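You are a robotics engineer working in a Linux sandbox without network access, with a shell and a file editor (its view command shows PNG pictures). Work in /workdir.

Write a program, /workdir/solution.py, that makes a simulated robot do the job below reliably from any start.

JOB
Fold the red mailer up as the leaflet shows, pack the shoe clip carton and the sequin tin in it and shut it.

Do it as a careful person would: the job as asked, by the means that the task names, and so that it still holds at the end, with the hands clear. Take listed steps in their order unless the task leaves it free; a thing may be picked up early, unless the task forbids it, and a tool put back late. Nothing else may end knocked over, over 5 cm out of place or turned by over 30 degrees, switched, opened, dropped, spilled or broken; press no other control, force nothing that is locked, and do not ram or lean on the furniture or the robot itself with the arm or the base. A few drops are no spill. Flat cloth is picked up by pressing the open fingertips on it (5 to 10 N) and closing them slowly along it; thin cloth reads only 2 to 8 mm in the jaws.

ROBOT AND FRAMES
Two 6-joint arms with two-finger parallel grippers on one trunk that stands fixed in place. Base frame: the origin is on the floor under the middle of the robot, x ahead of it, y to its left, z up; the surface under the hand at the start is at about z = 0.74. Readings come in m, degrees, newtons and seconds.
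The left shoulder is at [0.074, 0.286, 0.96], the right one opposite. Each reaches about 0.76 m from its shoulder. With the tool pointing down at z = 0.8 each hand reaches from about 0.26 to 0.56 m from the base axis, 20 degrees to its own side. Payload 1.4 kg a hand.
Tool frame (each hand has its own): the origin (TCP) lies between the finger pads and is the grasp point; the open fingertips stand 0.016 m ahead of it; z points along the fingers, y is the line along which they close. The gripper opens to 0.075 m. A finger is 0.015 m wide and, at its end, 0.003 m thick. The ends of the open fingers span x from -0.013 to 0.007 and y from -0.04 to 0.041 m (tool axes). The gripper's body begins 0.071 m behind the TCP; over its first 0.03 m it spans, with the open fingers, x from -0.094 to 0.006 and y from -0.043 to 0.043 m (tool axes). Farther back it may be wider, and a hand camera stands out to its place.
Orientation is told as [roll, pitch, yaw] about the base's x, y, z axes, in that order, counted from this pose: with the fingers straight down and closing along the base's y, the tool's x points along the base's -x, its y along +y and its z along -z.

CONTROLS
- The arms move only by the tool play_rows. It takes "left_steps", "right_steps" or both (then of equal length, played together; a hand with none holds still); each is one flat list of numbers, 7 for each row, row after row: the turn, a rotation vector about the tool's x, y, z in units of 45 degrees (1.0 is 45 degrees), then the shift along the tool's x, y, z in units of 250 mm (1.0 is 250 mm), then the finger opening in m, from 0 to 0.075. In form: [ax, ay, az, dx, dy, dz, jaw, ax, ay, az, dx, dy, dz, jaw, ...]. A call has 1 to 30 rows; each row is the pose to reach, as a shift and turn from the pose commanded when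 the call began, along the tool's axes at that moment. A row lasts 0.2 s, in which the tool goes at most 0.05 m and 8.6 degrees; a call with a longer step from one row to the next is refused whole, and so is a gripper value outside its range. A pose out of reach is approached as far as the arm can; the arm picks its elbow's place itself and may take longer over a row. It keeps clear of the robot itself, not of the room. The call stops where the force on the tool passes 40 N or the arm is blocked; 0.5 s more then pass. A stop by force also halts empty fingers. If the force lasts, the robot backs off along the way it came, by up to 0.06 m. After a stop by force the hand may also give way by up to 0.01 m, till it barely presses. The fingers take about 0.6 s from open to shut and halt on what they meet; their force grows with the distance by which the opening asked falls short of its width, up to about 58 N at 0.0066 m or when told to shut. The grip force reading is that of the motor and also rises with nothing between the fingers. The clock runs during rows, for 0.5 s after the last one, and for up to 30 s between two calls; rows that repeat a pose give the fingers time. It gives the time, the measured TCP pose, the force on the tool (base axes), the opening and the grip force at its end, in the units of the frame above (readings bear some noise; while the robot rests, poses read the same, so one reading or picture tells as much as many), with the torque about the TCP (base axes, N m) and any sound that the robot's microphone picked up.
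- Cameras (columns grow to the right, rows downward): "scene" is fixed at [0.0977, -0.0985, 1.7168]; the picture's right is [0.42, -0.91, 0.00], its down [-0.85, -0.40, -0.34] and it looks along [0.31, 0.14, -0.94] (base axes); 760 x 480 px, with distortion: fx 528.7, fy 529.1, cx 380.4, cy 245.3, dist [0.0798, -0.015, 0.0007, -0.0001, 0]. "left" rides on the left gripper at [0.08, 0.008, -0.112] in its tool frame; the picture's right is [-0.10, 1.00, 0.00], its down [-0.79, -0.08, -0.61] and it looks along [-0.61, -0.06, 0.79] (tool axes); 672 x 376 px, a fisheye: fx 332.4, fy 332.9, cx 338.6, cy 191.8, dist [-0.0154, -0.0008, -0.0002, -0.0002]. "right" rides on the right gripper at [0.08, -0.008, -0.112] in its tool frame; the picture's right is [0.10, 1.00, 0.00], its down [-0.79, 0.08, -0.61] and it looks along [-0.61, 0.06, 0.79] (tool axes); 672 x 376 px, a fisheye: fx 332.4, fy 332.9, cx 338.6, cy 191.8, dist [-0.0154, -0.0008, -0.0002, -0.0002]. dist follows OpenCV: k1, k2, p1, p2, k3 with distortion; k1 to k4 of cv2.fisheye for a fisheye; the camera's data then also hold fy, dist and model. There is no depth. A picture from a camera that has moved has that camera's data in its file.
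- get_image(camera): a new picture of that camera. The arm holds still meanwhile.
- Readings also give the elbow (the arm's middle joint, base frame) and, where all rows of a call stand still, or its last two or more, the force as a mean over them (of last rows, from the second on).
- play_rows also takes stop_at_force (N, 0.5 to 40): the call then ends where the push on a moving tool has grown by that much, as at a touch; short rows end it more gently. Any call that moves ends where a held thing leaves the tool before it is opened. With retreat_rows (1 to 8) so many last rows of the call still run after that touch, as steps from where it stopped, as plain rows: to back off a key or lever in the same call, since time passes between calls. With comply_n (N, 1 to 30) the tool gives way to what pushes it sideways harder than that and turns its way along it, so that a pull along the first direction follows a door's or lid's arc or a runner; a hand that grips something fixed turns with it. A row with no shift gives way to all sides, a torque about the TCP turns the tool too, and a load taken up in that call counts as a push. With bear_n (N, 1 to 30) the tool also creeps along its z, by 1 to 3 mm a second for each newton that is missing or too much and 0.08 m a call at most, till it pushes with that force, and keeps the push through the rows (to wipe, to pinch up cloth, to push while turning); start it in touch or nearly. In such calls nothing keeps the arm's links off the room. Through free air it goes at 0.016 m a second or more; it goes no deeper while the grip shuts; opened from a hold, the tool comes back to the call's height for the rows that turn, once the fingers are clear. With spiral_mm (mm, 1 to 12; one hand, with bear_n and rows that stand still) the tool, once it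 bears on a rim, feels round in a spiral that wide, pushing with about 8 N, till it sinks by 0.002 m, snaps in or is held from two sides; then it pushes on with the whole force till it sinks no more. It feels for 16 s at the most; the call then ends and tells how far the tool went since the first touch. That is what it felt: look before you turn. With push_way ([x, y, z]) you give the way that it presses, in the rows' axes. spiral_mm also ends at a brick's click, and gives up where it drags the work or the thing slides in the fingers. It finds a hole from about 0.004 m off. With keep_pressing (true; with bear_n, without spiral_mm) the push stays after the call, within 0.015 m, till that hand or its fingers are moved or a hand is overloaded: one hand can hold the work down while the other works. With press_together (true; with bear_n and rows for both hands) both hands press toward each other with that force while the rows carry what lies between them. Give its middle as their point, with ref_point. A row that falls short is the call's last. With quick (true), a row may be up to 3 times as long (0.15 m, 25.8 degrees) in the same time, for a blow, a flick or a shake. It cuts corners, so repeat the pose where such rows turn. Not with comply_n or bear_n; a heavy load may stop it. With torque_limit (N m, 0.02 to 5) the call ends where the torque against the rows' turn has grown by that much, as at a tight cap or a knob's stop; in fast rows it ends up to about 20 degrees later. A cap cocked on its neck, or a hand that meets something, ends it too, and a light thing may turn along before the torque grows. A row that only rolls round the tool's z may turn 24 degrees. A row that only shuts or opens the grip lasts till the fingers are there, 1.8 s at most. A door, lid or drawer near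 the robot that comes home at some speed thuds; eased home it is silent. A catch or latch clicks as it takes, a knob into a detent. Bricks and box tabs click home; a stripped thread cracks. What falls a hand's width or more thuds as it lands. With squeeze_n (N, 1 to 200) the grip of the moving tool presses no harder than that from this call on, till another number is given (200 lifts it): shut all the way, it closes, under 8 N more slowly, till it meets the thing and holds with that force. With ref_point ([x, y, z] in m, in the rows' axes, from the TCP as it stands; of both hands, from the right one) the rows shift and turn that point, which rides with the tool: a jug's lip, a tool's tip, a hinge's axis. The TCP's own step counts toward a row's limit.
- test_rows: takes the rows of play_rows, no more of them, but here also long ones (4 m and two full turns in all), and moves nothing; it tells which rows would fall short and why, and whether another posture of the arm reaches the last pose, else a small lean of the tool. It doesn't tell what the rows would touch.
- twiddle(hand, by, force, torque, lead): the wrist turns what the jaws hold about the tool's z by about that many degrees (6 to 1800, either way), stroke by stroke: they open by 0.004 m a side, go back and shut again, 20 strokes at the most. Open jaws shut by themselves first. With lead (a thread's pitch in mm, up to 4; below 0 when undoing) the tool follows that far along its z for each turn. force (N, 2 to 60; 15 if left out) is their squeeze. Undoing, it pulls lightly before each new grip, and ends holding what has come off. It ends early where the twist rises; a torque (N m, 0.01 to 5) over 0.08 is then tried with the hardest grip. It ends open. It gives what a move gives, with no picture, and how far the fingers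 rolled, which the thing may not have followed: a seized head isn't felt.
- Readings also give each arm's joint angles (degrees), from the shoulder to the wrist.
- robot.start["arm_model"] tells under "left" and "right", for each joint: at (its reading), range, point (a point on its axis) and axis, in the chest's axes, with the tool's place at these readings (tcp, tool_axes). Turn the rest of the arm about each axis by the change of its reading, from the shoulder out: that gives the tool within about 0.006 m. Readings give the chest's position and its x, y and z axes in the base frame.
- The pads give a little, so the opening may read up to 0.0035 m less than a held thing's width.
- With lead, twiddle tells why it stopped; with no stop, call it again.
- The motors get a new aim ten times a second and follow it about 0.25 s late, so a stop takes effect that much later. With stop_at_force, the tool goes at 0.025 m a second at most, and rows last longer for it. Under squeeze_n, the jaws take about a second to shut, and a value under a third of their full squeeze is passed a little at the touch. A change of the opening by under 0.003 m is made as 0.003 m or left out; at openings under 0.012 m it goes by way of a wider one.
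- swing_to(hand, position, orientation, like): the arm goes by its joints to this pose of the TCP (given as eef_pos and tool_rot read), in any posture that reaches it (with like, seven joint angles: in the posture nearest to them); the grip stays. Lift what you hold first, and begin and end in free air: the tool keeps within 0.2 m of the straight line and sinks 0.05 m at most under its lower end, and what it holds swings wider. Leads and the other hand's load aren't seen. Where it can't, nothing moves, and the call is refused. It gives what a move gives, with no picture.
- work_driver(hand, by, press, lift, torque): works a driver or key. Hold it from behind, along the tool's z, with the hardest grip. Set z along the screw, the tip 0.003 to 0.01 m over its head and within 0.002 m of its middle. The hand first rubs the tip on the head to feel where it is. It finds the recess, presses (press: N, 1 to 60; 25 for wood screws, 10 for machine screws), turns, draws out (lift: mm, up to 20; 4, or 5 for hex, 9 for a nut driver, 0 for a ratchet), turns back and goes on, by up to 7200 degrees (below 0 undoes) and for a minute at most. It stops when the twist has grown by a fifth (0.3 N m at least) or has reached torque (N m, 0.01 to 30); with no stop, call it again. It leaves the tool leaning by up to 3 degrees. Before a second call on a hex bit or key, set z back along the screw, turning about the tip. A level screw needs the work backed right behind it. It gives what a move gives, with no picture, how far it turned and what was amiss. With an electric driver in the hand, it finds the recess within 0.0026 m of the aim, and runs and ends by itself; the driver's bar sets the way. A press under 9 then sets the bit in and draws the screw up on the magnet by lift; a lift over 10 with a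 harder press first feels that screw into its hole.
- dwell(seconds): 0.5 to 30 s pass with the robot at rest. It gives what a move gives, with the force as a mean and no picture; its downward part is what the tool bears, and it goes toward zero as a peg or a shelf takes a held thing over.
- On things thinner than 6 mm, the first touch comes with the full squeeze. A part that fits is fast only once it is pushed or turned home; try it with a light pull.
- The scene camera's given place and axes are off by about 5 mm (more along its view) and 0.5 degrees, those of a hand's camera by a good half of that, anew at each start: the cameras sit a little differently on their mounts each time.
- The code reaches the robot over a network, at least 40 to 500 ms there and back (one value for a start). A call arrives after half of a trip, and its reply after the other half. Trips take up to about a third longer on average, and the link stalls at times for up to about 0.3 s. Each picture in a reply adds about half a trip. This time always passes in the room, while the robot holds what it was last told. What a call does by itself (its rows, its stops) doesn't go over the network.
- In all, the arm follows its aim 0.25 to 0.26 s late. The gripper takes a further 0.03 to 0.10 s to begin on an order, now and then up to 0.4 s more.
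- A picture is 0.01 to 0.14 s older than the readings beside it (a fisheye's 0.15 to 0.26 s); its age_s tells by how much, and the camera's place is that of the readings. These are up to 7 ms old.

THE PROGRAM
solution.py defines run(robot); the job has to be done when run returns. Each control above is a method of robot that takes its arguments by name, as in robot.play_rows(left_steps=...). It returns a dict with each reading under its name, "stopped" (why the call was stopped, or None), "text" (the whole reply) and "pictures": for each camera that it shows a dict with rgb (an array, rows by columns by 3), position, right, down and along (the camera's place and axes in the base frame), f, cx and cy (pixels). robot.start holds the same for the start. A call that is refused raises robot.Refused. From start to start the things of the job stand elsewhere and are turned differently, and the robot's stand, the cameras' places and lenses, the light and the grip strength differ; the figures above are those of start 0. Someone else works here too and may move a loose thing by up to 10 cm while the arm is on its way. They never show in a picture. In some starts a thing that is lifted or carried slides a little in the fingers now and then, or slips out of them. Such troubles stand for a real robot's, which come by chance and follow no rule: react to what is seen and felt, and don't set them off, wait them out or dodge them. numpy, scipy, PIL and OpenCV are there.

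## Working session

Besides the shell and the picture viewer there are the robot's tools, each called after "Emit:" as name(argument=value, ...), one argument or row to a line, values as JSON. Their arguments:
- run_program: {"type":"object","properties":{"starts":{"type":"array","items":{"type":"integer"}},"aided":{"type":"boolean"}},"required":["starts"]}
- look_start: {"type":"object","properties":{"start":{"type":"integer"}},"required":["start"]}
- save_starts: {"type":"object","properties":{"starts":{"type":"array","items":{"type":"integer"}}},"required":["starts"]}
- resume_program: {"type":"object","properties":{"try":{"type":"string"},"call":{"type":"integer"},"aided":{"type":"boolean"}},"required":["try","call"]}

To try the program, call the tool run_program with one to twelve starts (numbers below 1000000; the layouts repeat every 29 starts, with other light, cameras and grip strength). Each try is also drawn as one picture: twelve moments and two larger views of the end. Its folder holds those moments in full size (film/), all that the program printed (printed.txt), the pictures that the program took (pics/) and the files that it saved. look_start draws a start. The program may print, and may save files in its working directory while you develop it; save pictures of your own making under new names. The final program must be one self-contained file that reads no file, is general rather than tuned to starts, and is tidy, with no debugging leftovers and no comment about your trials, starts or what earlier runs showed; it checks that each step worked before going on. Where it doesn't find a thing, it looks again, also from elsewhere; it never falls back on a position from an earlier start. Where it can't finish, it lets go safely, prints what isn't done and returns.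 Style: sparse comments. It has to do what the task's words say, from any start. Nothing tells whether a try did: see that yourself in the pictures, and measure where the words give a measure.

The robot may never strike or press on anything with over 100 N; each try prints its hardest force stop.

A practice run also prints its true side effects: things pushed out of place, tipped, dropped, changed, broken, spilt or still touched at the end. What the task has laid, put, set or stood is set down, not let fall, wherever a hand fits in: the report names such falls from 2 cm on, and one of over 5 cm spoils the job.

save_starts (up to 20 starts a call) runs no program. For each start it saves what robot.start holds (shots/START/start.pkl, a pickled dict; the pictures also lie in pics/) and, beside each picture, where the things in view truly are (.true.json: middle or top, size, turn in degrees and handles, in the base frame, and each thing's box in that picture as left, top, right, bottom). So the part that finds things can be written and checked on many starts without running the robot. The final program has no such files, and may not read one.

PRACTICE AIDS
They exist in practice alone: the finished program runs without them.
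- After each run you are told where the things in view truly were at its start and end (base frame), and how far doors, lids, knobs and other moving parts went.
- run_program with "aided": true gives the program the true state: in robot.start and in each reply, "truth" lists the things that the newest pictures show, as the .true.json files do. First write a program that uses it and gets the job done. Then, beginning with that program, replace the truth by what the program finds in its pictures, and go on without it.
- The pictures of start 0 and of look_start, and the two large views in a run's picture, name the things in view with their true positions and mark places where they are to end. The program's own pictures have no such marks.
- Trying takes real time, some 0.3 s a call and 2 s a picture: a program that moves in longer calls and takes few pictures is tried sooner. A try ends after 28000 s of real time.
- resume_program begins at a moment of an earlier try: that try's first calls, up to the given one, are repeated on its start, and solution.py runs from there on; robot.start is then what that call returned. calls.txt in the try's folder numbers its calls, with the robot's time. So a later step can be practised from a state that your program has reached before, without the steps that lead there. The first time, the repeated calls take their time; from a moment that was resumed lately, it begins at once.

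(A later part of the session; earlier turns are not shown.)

View /workdir/w/v.png

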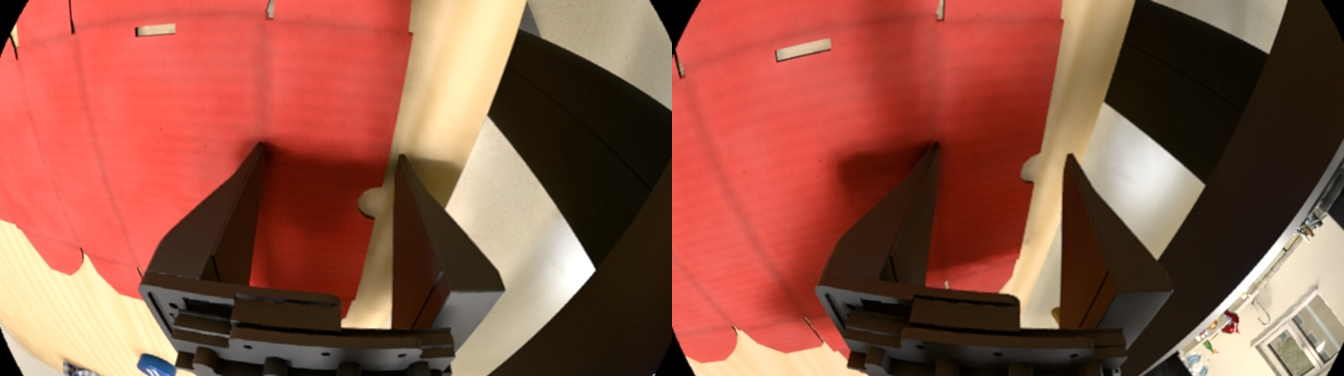

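```bash
cd /workdir; ls; ls w src runs; cat src/a_core.py
```

```text
pics
runs
shots
solution.py
src
start0
w
runs:
003_start0
004_start9
005_start27
005_start9
006_start27
007_start27
008_start27
009_start27
010_start27
011_start9

src:
a_core.py
b_vis.py
x_dev.py

w:
a.py
an2.py
an3.py
an4.py
an5.py
an6.py
an7.py
an8.py
e1.py
e2.py
e3.py
e4.py
e5.py
e6.py
e7.py
geo.py
kin.py
leaf0.png
lib0.py
m0.png
m1.png
m2.png
m3.png
off.py
poses.pkl
rect.png
setup.py
v.png
vis0.py
import re

import cv2
import numpy as np
from scipy.ndimage import map_coordinates
from scipy.optimize import least_squares
from scipy.spatial.transform import Rotation

# Lengths are in millimetres throughout, angles in degrees except joint vectors.
X, Y, Z = np.eye(3)
TABLE = 740.0
DOWN = np.diag([-1.0, 1.0, -1.0])
TIP = np.array([0.0, 0.0, 16.0])
JOINTS = [0, 1, 3, 4, 5, 6]
STIFFNESS = np.array([80e3, 80e3, 80e3, 10e3, 10e3, 10e3])
LAG = np.array([0, 0, 0, 0.4, 0.4, 0.4])
OPEN = 75.0


class Failed(Exception):
    pass


def spin(axis, angle):
    x, y, z = axis
    c, s = np.cos(angle), np.sin(angle)
    k = 1 - c
    return np.array([[c + x * x * k, x * y * k - z * s, x * z * k + y * s],
                     [x * y * k + z * s, c + y * y * k, y * z * k - x * s],
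                     [x * z * k - y * s, y * z * k + x * s, c + z * z * k]])


def rot(axis, degrees):
    return spin(axis, np.radians(degrees))


def exp(w):
    a = np.linalg.norm(w)
    return spin(np.asarray(w) / a, a) if a > 1e-12 else np.eye(3)


def log(R):
    w = np.array([R[2, 1] - R[1, 2], R[0, 2] - R[2, 0], R[1, 0] - R[0, 1]]) / 2
    s, c = np.linalg.norm(w), (np.trace(R) - 1) / 2
    if c < -0.9:
        return Rotation.from_matrix(R).as_rotvec()
    return w * np.arctan2(s, c) / s if s > 1e-12 else w


def wrap(degrees):
    return (degrees + 180) % 360 - 180


def stance(yaw=0.0, lean=0.0, toward=0.0):
    """Tool axes: fingers down, turned by yaw, the wrist leaning toward a bearing."""
    a = np.radians(toward)
    return rot([-np.sin(a), np.cos(a), 0], lean) @ rot(Z, yaw) @ DOWN


class Arm:
    def __init__(self, start, name):
        model = start['arm_model'][name]
        chest = np.array(start['chest position'])
        self.name, self.side = name, 1 if name == 'left' else -1
        self.zero = np.radians(model['at'])[JOINTS]
        self.limits = np.radians(model['range'])[JOINTS]
        self.points = (np.array(model['point'])[JOINTS] + chest) * 1e3
        axes = np.array(model['axis'])[JOINTS]
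        self.axes = axes / np.linalg.norm(axes, axis=1)[:, None]
        self.tool = Rotation.from_matrix(np.array(model['tool_axes']).T).as_matrix()
        self.tip = (np.array(model['tcp']) + chest) * 1e3 + self.tool @ TIP
        self.offset = np.zeros(6)
        self.mount = np.zeros(6)
        self.nudge = np.zeros(3)
        self.slack = np.radians([0.4, 1.5, 1.0, 0.8, 0.8, 0.7])
        self.lead = np.zeros(6)
        self.read(start)
        self.sent = self.q.copy()
        self.aim = self.pose()
        self.load = np.zeros(3)
        self.jaw = min(self.width, OPEN)

    def read(self, reply):
        n = self.name
        R = Rotation.from_euler('xyz', reply[n + '_tool_rot'], degrees=True).as_matrix() @ DOWN
        p = np.array(reply[n + '_eef_pos']) * 1e3 + R @ TIP
        self.q = self.inverse(p, R, np.radians(reply[n + '_joint angles'])[JOINTS])[0]
        self.width = reply[n + '_width'] * 1e3
        self.force = np.array(reply[n + '_ft_force'])

    def forward(self, q):
        R, t = np.eye(3), np.zeros(3)
        axes, points = np.empty((6, 3)), np.empty((6, 3))
        for i in range(6):
            axes[i], points[i] = R @ self.axes[i], R @ self.points[i] + t
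            R = R @ spin(self.axes[i], q[i] - self.zero[i])
            t = points[i] - R @ self.points[i]
        return R @ self.tip + t, R @ self.tool, axes, points

    def jacobian(self, q):
        p, _, axes, points = self.forward(q)
        return np.cross(axes, p - points).T

    def inverse(self, p, R, q, margin=-0.05, shift=0.0):
        for _ in range(40):
            at, turn, axes, points = self.forward(q + shift)
            miss = np.r_[p - at, 100 * log(R @ turn.T)]
            if miss @ miss < 1e-4:
                break
            J = np.vstack([np.cross(axes, at - points).T, 100 * axes.T])
            low, high = self.limits[:, 0] + margin, self.limits[:, 1] - margin
            pull = J.T @ miss
            J[:, ((q <= low) & (pull < 0)) | ((q >= high) & (pull > 0))] = 0
            step = np.linalg.solve(J.T @ J + 10 * np.eye(6), J.T @ miss)
            if np.abs(step).max() < 1e-5:
                break
            q = np.clip(q + step * min(1, 0.4 / np.abs(step).max()), low, high)
        return q, np.linalg.norm(miss)

    def pose(self, q=None):
        """Where the fingertips truly are."""
        p, R = self.forward((self.q if q is None else q) + self.offset)[:2]
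        return p + self.nudge, R

    def solve(self, p, R, q):
        return self.inverse(p - self.nudge, R, q, 0.045, self.offset)


class To:
    """A waypoint of the fingertips; what is left out stays. load is a push in newtons."""

    def __init__(self, p=None, R=None, jaw=None, load=None, step=None):
        self.p, self.R, self.jaw, self.load, self.step = p, R, jaw, load, step


class Rig:
    def __init__(self, robot):
        self.robot = robot
        self.left, self.right = self.arms = [Arm(robot.start, n) for n in ('left', 'right')]
        self.reply = robot.start
        self.heard = ''

    def note(self, reply):
        self.reply = reply
        for arm in self.arms:
            arm.read(reply)
        self.heard += ' '.join(l for l in reply['text'].split('\n') if not re.match('clock|left_|right_|chest|(left|right) joints allow', l))

    def wait(self, seconds=0.5):
        self.note(self.robot.dwell(seconds=seconds))

    def anchor(self, arm):
        """Make the commanded pose known again, in free air."""
        p, R = arm.forward(arm.q)[:2]
        self.note(self.robot.swing_to(
            hand=arm.name, position=((p - R @ TIP) / 1e3).tolist(),
            orientation=Rotation.from_matrix(R @ DOWN).as_euler('xyz', degrees=True).tolist()))
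        arm.sent = arm.inverse(p, R, arm.q)[0]
        arm.lead, arm.load, arm.aim = np.zeros(6), np.zeros(3), arm.pose()

    def sample(self, paths, step):
        last = {arm: (*arm.aim, arm.jaw, arm.load) for arm in paths}
        rows = {arm: [] for arm in paths}
        for i in range(max(map(len, paths.values()))):
            goal, count = {}, 1
            for arm, path in paths.items():
                w = path[i] if i < len(path) else To()
                goal[arm] = [old if new is None else new
                             for old, new in zip(last[arm], (w.p, w.R, w.jaw, w.load))]
                pace = w.step or step
                far = np.linalg.norm(goal[arm][0] - last[arm][0]) / pace
                turn = np.degrees(np.linalg.norm(log(last[arm][1].T @ goal[arm][1]))) / min(7, pace / 2.5)
                count = max(count, int(np.ceil(max(far, turn) - 0.05)))
            for arm in paths:
                (p, R, _, load), (p1, R1, jaw, load1) = last[arm], goal[arm]
                w = log(R.T @ R1)
                rows[arm] += [(p + (p1 - p) * f, R @ exp(w * f), jaw, load + (np.array(load1) - load) * f)
                              for f in np.arange(1, count + 1) / count]
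            last = goal
        return rows

    def move(self, paths, step=30.0, hold=0, **options):
        """Play the waypoints, leading each joint by its friction's dead band."""
        rows = self.sample(paths, step)
        wanted, plan = {}, {arm: [] for arm in paths}
        for arm in paths:
            q, wanted[arm] = arm.q, []
            for p, R, _, _ in rows[arm]:
                q, miss = arm.solve(p, R, q)
                wanted[arm].append(q)
            arm.miss = miss
        at = {arm: arm.q if not arm.load.any() else arm.solve(*arm.aim, arm.q)[0] for arm in paths}
        begin = dict(at)
        jaw = {arm: arm.jaw for arm in paths}
        push = {arm: arm.jacobian(arm.q).T @ arm.load / STIFFNESS for arm in paths}
        for k in range(len(rows[arm])):
            reverse = False
            for arm in paths:
                change = wanted[arm][k] - at[arm]
                lead = np.where(np.abs(change) > 0.002, np.sign(change), arm.lead)
                reverse |= bool(np.any((lead != arm.lead)[:3] & (np.abs(change)[:3] > 0.005)))
                arm.lead = lead
            if reverse and step < 15:
                for arm in paths:
                    plan[arm].append((at[arm] + arm.lead * arm.slack + push[arm], jaw[arm]))
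            for arm in paths:
                q = wanted[arm][k]
                ahead = LAG * (wanted[arm][min(k + 1, len(rows[arm]) - 1)] - q)
                at[arm] = np.where(np.abs(q - at[arm]) > 0.002, q, at[arm])
                jaw[arm], push[arm] = rows[arm][k][2], arm.jacobian(q).T @ rows[arm][k][3] / STIFFNESS
                plan[arm].append((at[arm] + arm.lead * arm.slack + push[arm] + ahead, jaw[arm]))
        for arm in paths:
            plan[arm] += plan[arm][-1:] * hold
            p, R, arm.jaw, arm.load = rows[arm][-1]
            arm.aim, arm.wanted, arm.travel = (p, R), wanted[arm][-1], wanted[arm][-1] - begin[arm]
        return self.play(plan, options)

    def play(self, plan, options):
        poses = {arm: [(arm.sent, arm.jaw)] for arm in plan}
        for k in range(len(next(iter(plan.values())))):
            parts = 1
            for arm in plan:
                (p, R), (p1, R1) = (arm.forward(q)[:2] for q in (poses[arm][-1][0], plan[arm][k][0]))
                parts = max(parts, np.linalg.norm(p1 - p - (R1 - R) @ TIP) / 48,
                            np.degrees(np.linalg.norm(log(R.T @ R1))) / 8.3)
            parts = int(np.ceil(parts))
            for arm in plan:
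                q, (q1, jaw) = poses[arm][-1][0], plan[arm][k]
                q1 = np.clip(q1, arm.limits[:, 0] + 0.005, arm.limits[:, 1] - 0.005)
                poses[arm] += [(q + (q1 - q) * (i + 1) / parts, jaw) for i in range(parts)]
        for first in range(1, len(poses[arm]), 30):
            steps = {}
            for arm in plan:
                p0, R0 = arm.forward(arm.sent)[:2]
                steps[arm.name + '_steps'] = flat = []
                for arm.sent, jaw in poses[arm][first:first + 30]:
                    p, R = arm.forward(arm.sent)[:2]
                    shift = R0.T @ (p - p0 - (R - R0) @ TIP)
                    flat += np.r_[np.degrees(log(R0.T @ R)) / 45, shift / 250, jaw / 1e3].tolist()
            self.note(self.robot.play_rows(**steps, **options))
            if self.reply['stopped']:
                print('stopped:', self.reply['stopped'])
                for arm in plan:
                    arm.sent, arm.aim = arm.q.copy(), arm.pose()
                    arm.lead, arm.load = np.zeros(6), np.zeros(3)
                return False
        return True

    def learn(self, arm):
        """After a move through free air: adapt the dead bands to what was left over."""
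        sure = (np.abs(arm.travel) > 0.03) & (np.sign(arm.travel) == arm.lead)
        seen = np.clip((arm.sent - arm.q) * arm.lead, 0.002, 0.045)
        arm.slack = np.where(sure, arm.slack + 0.3 * (seen - arm.slack), arm.slack)

    def photo(self, arm=None):
        name = arm.name if arm else 'scene'
        self.reply = self.robot.get_image(camera=name)
        return View(self.reply['pictures'][name], arm)
```

```bash
cd /workdir; cat src/b_vis.py src/x_dev.py w/setup.py w/e5.py w/e7.py w/off.py w/an8.py
```

```text
MOUNT = {'left': ([80.1, 7.8, -111.6], [-28.45, -31.37, 91.77]),
         'right': ([79.9, -7.8, -111.6], [-30.57, -27.72, 81.09])}
APEX = np.array([[6.0, -39.6, -0.2], [6.0, 39.6, -0.2]])


def camera_on(arm, p, R, mount):
    place, turn = MOUNT[arm.name]
    return p + R @ (place - TIP + mount[:3]), R @ exp(mount[3:]) @ exp(np.radians(turn))


class View:
    def __init__(self, picture, arm=None):
        self.data, self.arm = picture, arm
        self.rgb = picture['rgb']
        if arm:
            self.q, self.width = arm.q.copy(), arm.width
            self.c, self.C = camera_on(arm, *arm.pose(), arm.mount)
        else:
            self.c = np.array(picture['position']) * 1e3
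            self.C = Rotation.from_matrix(
                np.array([picture['right'], picture['down'], picture['along']]).T).as_matrix()

    def lens(self, q):
        d = self.data
        k = d['dist']
        if d['model'] == 'fisheye':
            r = np.hypot(q[..., 0], q[..., 1]) + 1e-12
            t = np.arctan2(r, q[..., 2])
            t2 = t * t
            s = t * (1 + t2 * (k[0] + t2 * (k[1] + t2 * (k[2] + t2 * k[3])))) / r
            x, y = q[..., 0] * s, q[..., 1] * s
        else:
            z = np.maximum(q[..., 2], 1.0)
            a, b = q[..., 0] / z, q[..., 1] / z
            r2 = np.minimum(a * a + b * b, 2.0)
            s = 1 + r2 * (k[0] + r2 * (k[1] + r2 * k[4]))
            x = a * s + 2 * k[2] * a * b + k[3] * (r2 + 2 * a * a)
            y = b * s + k[2] * (r2 + 2 * b * b) + 2 * k[3] * a * b
        return np.stack([d['f'] * x + d['cx'], d['fy'] * y + d['cy']], -1)

    def project(self, points):
        return self.lens((points - self.c) @ self.C)

    def fingertips(self):
        """Pixels of the two open fingertips, or None."""
        c, C = camera_on(self.arm, np.zeros(3), np.eye(3), np.zeros(6))
        found = []
        for x, y in np.round(self.lens((APEX - c) @ C)).astype(int):
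            patch = cv2.resize(self.rgb[y - 28:y + 32, x - 28:x + 28].max(2).astype(np.float32),
                               None, fx=4, fy=4, interpolation=cv2.INTER_CUBIC)
            dark, light = np.percentile(patch[-40:], 8), np.percentile(patch[:60], 25)
            labels = cv2.connectedComponents((patch < (dark + light) / 2).astype(np.uint8))[1]
            ys, xs = np.nonzero(labels == np.bincount(labels[-1], minlength=2)[1:].argmax() + 1)
            if light - dark < 40 or not len(ys):
                return None
            span = xs[ys == ys.min() + 8]
            if ys.min() < 4 or not 0 < len(span) < 50:
                return None
            found.append([x - 28.5 + (span.mean() + 0.5) / 4, y - 28.5 + ys.min() / 4])
        return np.array(found)


CARD = 2.7
RIM = [[(-110, 11), (-110, 85)], [(-108, 88), (-106.7, 108), (-92, 132)], [(-92, 132.2), (-58, 132.2)],
       [(-55.9, 127), (-54.9, 92)], [(-52.4, 92), (-52.4, 147)], [(-47.8, 150), (-45.8, 211.4), (-11, 211.4)],
       [(11, 211.4), (45.9, 211.4), (47.9, 150)], [(52.4, 147), (52.4, 92)], [(54.6, 92), (55.6, 127)],
       [(58, 132.2), (92, 132.2)], [(92, 132), (106.7, 108), (108, 88)],
       [(138, 116.8), (160, 126.5), (186, 126.5), (202, 80)], [(212, 72.3), (245, 72), (257, 65.3), (263, 52), (262.7, 0)]]


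def blank_rim():
    points, normals = [], []
    for line in RIM:
        for a, b in zip(np.array(line[:-1], float), np.array(line[1:], float)):
            length = np.linalg.norm(b - a)
            count = max(1, int(length / 4))
            for f in (np.arange(count) + 0.5) / count:
                points.append([*(a + (b - a) * f), CARD])
                normals.append([(a[1] - b[1]) / length, (b[0] - a[0]) / length, 0])
    return [np.r_[v, v * [1, -1, 1]] for v in map(np.array, (points, normals))]


def frame(place):
    return np.array([place[0], place[1], TABLE]), rot(Z, place[2])


def fit_camera(view, place, widths=(40, 40, 30, 30, 20, 20, 10, 10, 5, 5, 3, 3)):
    """The camera's pose in the flat blank's frame, from the blank's outline."""
    image = view.rgb.astype(np.float32)
    red, light = np.clip(image[..., 0] - 1.6 * image[..., 1], 0, None), image.max(2)
    P, N = blank_rim()
    o, B = frame(place)
    c, C = B.T @ (view.c - o), B.T @ view.C
    for width in widths:
        uv = view.lens((P - c) @ C)
        t = view.lens((P + np.cross(Z, N) - c) @ C) - uv
        n = t[:, ::-1] * [1, -1] / np.linalg.norm(t, axis=1)[:, None]
        n *= np.sign(((view.lens((P + N - c) @ C) - uv) * n).sum(1))[:, None]
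        s = np.arange(-width - 2, width + 2.1, 0.5)
        at = (uv[:, None] + s[:, None] * n[:, None])[..., ::-1].transpose(2, 0, 1)
        f = map_coordinates(red, at, order=1, cval=np.nan)
        fall = np.nan_to_num(f[:, :-4] - f[:, 4:])
        fall[:, :-6] *= map_coordinates(light, at, order=1)[:, 10:] > 80
        k, i = (fall * (1 - 0.3 * np.abs(s[2:-2]) / width)).argmax(1), np.arange(len(P))
        ok = (fall[i, k] > 20) & (k > 0) & (k < fall.shape[1] - 1)
        if ok.sum() < 30:
            return None
        k = np.clip(k, 1, fall.shape[1] - 2)
        a, b, e = fall[i, k - 1], fall[i, k], fall[i, k + 1]
        d = (s[2:-2][k] + 0.5 * np.clip(0.5 * (a - e) / (a - 2 * b + e - 1e-9), -1, 1))[ok]
        J = np.array([((view.lens((P - c - v[:3]) @ exp(v[3:] / 200) @ C) - uv) * n).sum(1) * 10
                      for v in np.eye(6) / 10]).T[ok]
        x = np.zeros(6)
        for _ in range(6):
            w = 1 / (1 + ((d - J @ x) / max(0.7, width / 5)) ** 2)
            info = J.T @ (J * w[:, None])
            x = np.linalg.solve(info + np.eye(6) * width / 300, J.T @ (w * d))
        c, C = c + x[:3], exp(x[3:] / 200) @ C
    return c, C, info, int((np.abs(d - J @ x) < 1.2).sum())


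def calibrate(arms, shots, places):
    """Joint offsets, camera mounts and the blank's places from hand-camera shots of the flat blank."""
    def misses(x):
        out = [(x[24:27] - places[0]) / [6, 6, 1.5]]
        for i, arm in enumerate(arms):
            offset, mount = np.radians(x[12 * i:12 * i + 6]), np.r_[x[12 * i + 6:12 * i + 9],
                                                                  np.radians(x[12 * i + 9:12 * i + 12])]
            out.append(x[12 * i:12 * i + 12] / [0.8, 3, 4, 5, 2, 2.5, 3, 3, 3, 0.35, 0.35, 0.35])
            for view, (c, C, info, _), tips, k in shots:
                if view.arm is not arm:
                    continue
                o, B = frame(x[24 + 3 * k:27 + 3 * k])
                p, R = arm.forward(view.q + offset)[:2]
                c1, C1 = camera_on(arm, p, R, mount)
                turn = B @ C @ C1.T
                out += [(o + B @ c + turn @ (p - c1) - p) / 1.3, np.degrees(log(turn)) / 0.3]
                if tips is not None:
                    out.append((view.lens((p + APEX @ R.T - c1) @ C1) - tips).ravel() / 0.7)
        return np.concatenate(out)

    x = least_squares(misses, np.r_[np.zeros(24), np.ravel(places)], loss='soft_l1', f_scale=2).x
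    for i, arm in enumerate(arms):
        arm.offset = np.radians(x[12 * i:12 * i + 6])
        arm.mount = np.r_[x[12 * i + 6:12 * i + 9], np.radians(x[12 * i + 9:12 * i + 12])]
        arm.nudge = np.zeros(3)
        arm.aim = arm.pose()
    return list(x[24:].reshape(-1, 3))


import pickle, os, sys, time
np.set_printoptions(precision=1, suppress=True, linewidth=220)
def ab(n): return ''.join(w[0] for w in n.replace('red mailer ','').split())
class Spy:
    def __init__(s,robot):
        s._r=robot; s.start=robot.start; s.Refused=robot.Refused; s.truth={}; s.fresh=[]; s.n=0; s.clock=0; s.take(robot.start)
    def take(s,r):
        s.clock=r.get('clock',s.clock)
        if 'truth' in r:
            for t in r['truth']: s.truth[t['name']]=t
            s.fresh=[t['name'] for t in r['truth']]
        return r
    def __getattr__(s,k):
        def f(**a):
            s.n+=1; return s.take(getattr(s._r,k)(**a))
        return f
    def place(s):
        m=s.truth['red mailer']; return np.array([m['centre'][0]*1e3,m['centre'][1]*1e3,m['yaw']+90])
    def angles(s):
        if 'red mailer' not in s.truth: return ''
        m=s.truth['red mailer']
        return ' '.join('%s=%.0f'%(ab(n),s.truth[n]['now']) for n in sorted(s.fresh) if 'now' in s.truth[n] and abs(s.truth[n]['now'])>.5)+' box%s z%.0f t%s'%(s.place(),m['centre'][2]*1e3-740,m.get('tilt'))
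def show(g,place,tag,*arms):
    o,B=frame(place); t='#%d %.0fs %s'%(g.robot.n,g.robot.clock,tag)
    for a in arms: t+=' |%s aim%s err%s'%(a.name[0],(B.T@(a.aim[0]-o)).round(0),B.T@(a.pose()[0]-a.aim[0]))
    print(t,'|',g.robot.angles(),g.heard); g.heard=''
def setup(robot):
    robot=Spy(robot); g=Rig(robot); L,R=g.arms; place=robot.place(); o,B=frame(place)
    P=lambda u,v,z:o+B@np.array([u,v,z],float); O=lambda *a:B@stance(*a)
    for a in g.arms: g.anchor(a)
    shots=[]
    for u,v,z,yaw,lean,tw in((20,130,120,0,10,90),(60,120,90,-30,25,110),(-20,110,70,30,20,60)):
        g.move({a:[To(P(u,a.side*v,z+10),O(a.side*yaw,lean,a.side*tw),OPEN),To(P(u,a.side*v,z),step=5)] for a in g.arms},hold=1)
        for a in g.arms:
            g.learn(a); v_=g.photo(a); f=fit_camera(v_,place); shots.append((v_,f,v_.fingertips(),0))
    est=calibrate(g.arms,shots,[place])[0]
    (est-place,[(np.degrees(a.offset),a.mount[:3],np.degrees(a.slack)) for a in g.arms])
    return g,est
def refine(g,a,place):
    v=g.photo(a); f=fit_camera(v,place,(15,10,5,5,3,3))
    if f is None: return
    o,B=frame(place); p,R=a.pose(); d=o+B@f[0]+B@f[1]@v.C.T@(p-v.c)-p
    return d
def run(robot):
    g,place=setup(robot); L,R=g.arms; o,B=frame(place)
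    P=lambda u,v,z:o+B@np.array([u,v,z],float); O=lambda *a:B@stance(*a)
    g.move({L:[To(P(0,30,30),O(0,15,90),0),To(P(0,30,10),step=5),To(P(0,30,2.7),step=4),To(load=-12*Z)]},hold=1)
    for name,st,off,F in(('lean10',O(0,10,-90),2,6),('lean0',O(0,0,-90),2,6),('xface',O(90,0,-90),6,6),('xface10',O(90,10,-90),6,6)):
        g.move({R:[To(P(25,-228,30),st,0),To(P(25,-225,10),step=5),To(P(25,-225,0),step=4),To(load=-2*Z)]},hold=1)
        g.move({R:[To(P(25,-211.5-off,0)),To(load=B@[0,F,-2])]},4); show(g,place,name+' in',R)
        g.photo(R)
        for z in (3,7,12,20):
            g.move({R:[To(P(25,-211.5-off+z/5,z),load=B@[0,F*(1-z/30),0])]},3); show(g,place,'up',R)
        g.photo(R)
        if g.robot.truth['red mailer right outer wall']['now']>3: break
        g.move({R:[To(load=0*Z)]})
    for t in (20,30,45,60,75,90,105,120,135):
        r=115 if t<25 else 100
        g.move({R:[To(P(25,-88-r*np.cos(np.radians(t)),r*np.sin(np.radians(t))),load=0*Z)]},5); show(g,place,'up%d'%t,R)
    g.move({R:[To(P(25,-200,100))]}); show(g,place,'back',R)
    g.wait(3)
    g.photo(R); g.photo(); show(g,place,'later',R)
def run(robot):
    g,place=setup(robot); L,R=g.arms; o,B=frame(place)
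    P=lambda u,v,z:o+B@np.array([u,v,z],float); O=lambda *a:B@stance(*a)
    log_=[]
    for st in (O(0,30,90),O(-60,25,150)):
        g.move({L:[To(P(-40,260,30),st,0),To(P(-40,260,0),step=5)],R:[To(P(-80,-150,100))]})
        for F in (4,10,16):
            g.move({L:[To(load=-F*Z)]},hold=1); r=g.reply
            p,Rt,ax,pt=L.forward(L.q); tcp=p-Rt@TIP
            tau=np.cross(ax,tcp-pt)@L.force/1e3+ax@np.array(r['left_ft_torque'])
            print('F',F,L.force,'tau*10',tau*10,'sent-q',np.degrees(L.sent-L.q),'want-q',np.degrees(L.wanted-L.q))
        g.move({L:[To(load=0*Z),To(P(-40,260,60))]})
    def W(th,w,ui=-43,z=2.7,F=8,**k):
        t=np.radians(th); return To(P(ui-w/2*np.cos(t),-25,z+w/2*np.sin(t)),O(90,th,0),w,-F*Z,**k)
    g.move({R:[W(-3,75,z=30,F=0),W(-3,75,z=10,F=0,step=5),W(-3,75,F=0,step=4),W(-3,75)]},hold=1); show(g,place,'down',R)
    g.move({R:[W(-3,69),W(-3,63)]},hold=1); show(g,place,'close',R); print(R.width); g.photo(R)
    for th,w in((3,62),(10,61),(20,60),(30,58)):
        g.move({R:[W(th,w)]},10); show(g,place,'roll%d'%th,R)
    g.photo(R)
    for th,w in((35,54),(25,48),(15,40),(5,30),(0,20),(0,10)):
        g.move({R:[W(th,w)]},10); show(g,place,'close%d'%w,R)
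    g.photo(R)
    def arc(t,r=48,d=3):
        t=np.radians(t); return P(-51.5-r*np.cos(t)-d*np.sin(t),-25,1.3+r*np.sin(t)-d*np.cos(t))
    OO=lambda t:O(90,90-t,180)
    g.move({R:[To(arc(90,10,0),OO(90),load=0*Z),To(jaw=0)]},10); show(g,place,'pinch',R)
    last=90
    for t in (90,110,125,140):
        g.move({R:[To(arc(a,12,0),OO(a)) for a in np.linspace(last,t,4)[1:]]},18,hold=1); show(g,place,'to%d'%t,R)
        last=t-30
        g.move({R:[To(arc(a,12,0),OO(a)) for a in np.linspace(t,last,4)[1:]]+[To(jaw=25)]},18,hold=2); show(g,place,'rest',R)
        if t<140: g.move({R:[To(jaw=0)]})
    g.wait(10); show(g,place,'later',R)
    g.photo(R); g.photo()
import json,glob,pickle,os,sys
for f in('src/a_core.py','src/b_vis.py'): exec(open(f).read())
np.set_printoptions(precision=1,suppress=True,linewidth=200)
def load(run):
    s=int(run.split('start')[1])
    st=pickle.load(open(f'shots/{s}/start.pkl','rb')); arms={n:Arm(st,n) for n in('left','right')}; views=[]
    m=[x for x in json.load(open(f'shots/{s}/pics/000_scene.true.json'))['things'] if x['name']=='red mailer'][0]
    place=np.array([m['centre'][0]*1e3,m['centre'][1]*1e3,m['yaw']+90])
    for f in sorted(glob.glob(f'runs/{run}/pics/*.png')):
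        n=f.split('_')[-1][:-4]; d=json.load(open(f[:-3]+'json')); d['rgb']=cv2.imread(f)[...,::-1]
        if n=='scene' or '000_' in f: continue
        a=arms[n]; C=Rotation.from_matrix(np.array([d['right'],d['down'],d['along']]).T).as_matrix()
        R=C@exp(np.radians(MOUNT[n][1])).T; p=np.array(d['position'])*1e3-R@(MOUNT[n][0]-TIP)
        a.q=a.inverse(p,R,np.radians([10,40,90,50,80,0]))[0]; views.append(View(d,a)); views[-1].file=f
    return arms,views,place
exec(open('w/off.py').read())
arms,views,place=load('011_start9')
shots=[(v,fit_camera(v,place),v.fingertips(),0) for v in views[:6]]
est=calibrate(list(arms.values()),shots,[place])[0]; print(est-place)
for a in arms.values(): print(np.degrees(a.offset),a.mount[:3],np.degrees(a.mount[3:]))
o,B=frame(place); ims=[]
for v in views[:9]:
    a=v.arm; p,R=a.pose(v.q); v.c,v.C=camera_on(a,p,R,a.mount); f=fit_camera(v,place)
    T=B@f[1]@v.C.T; print(v.file[-13:],f[3],v.data['age_s'],'tip',B.T@(p-o),'d',B.T@(o+B@f[0]+T@(p-v.c)-p),np.degrees(log(T)),v.fingertips() is not None,np.degrees(v.q))
cv2.imwrite('w/v.png',np.hstack([v.rgb[...,::-1] for v in views[6:8]]))
```

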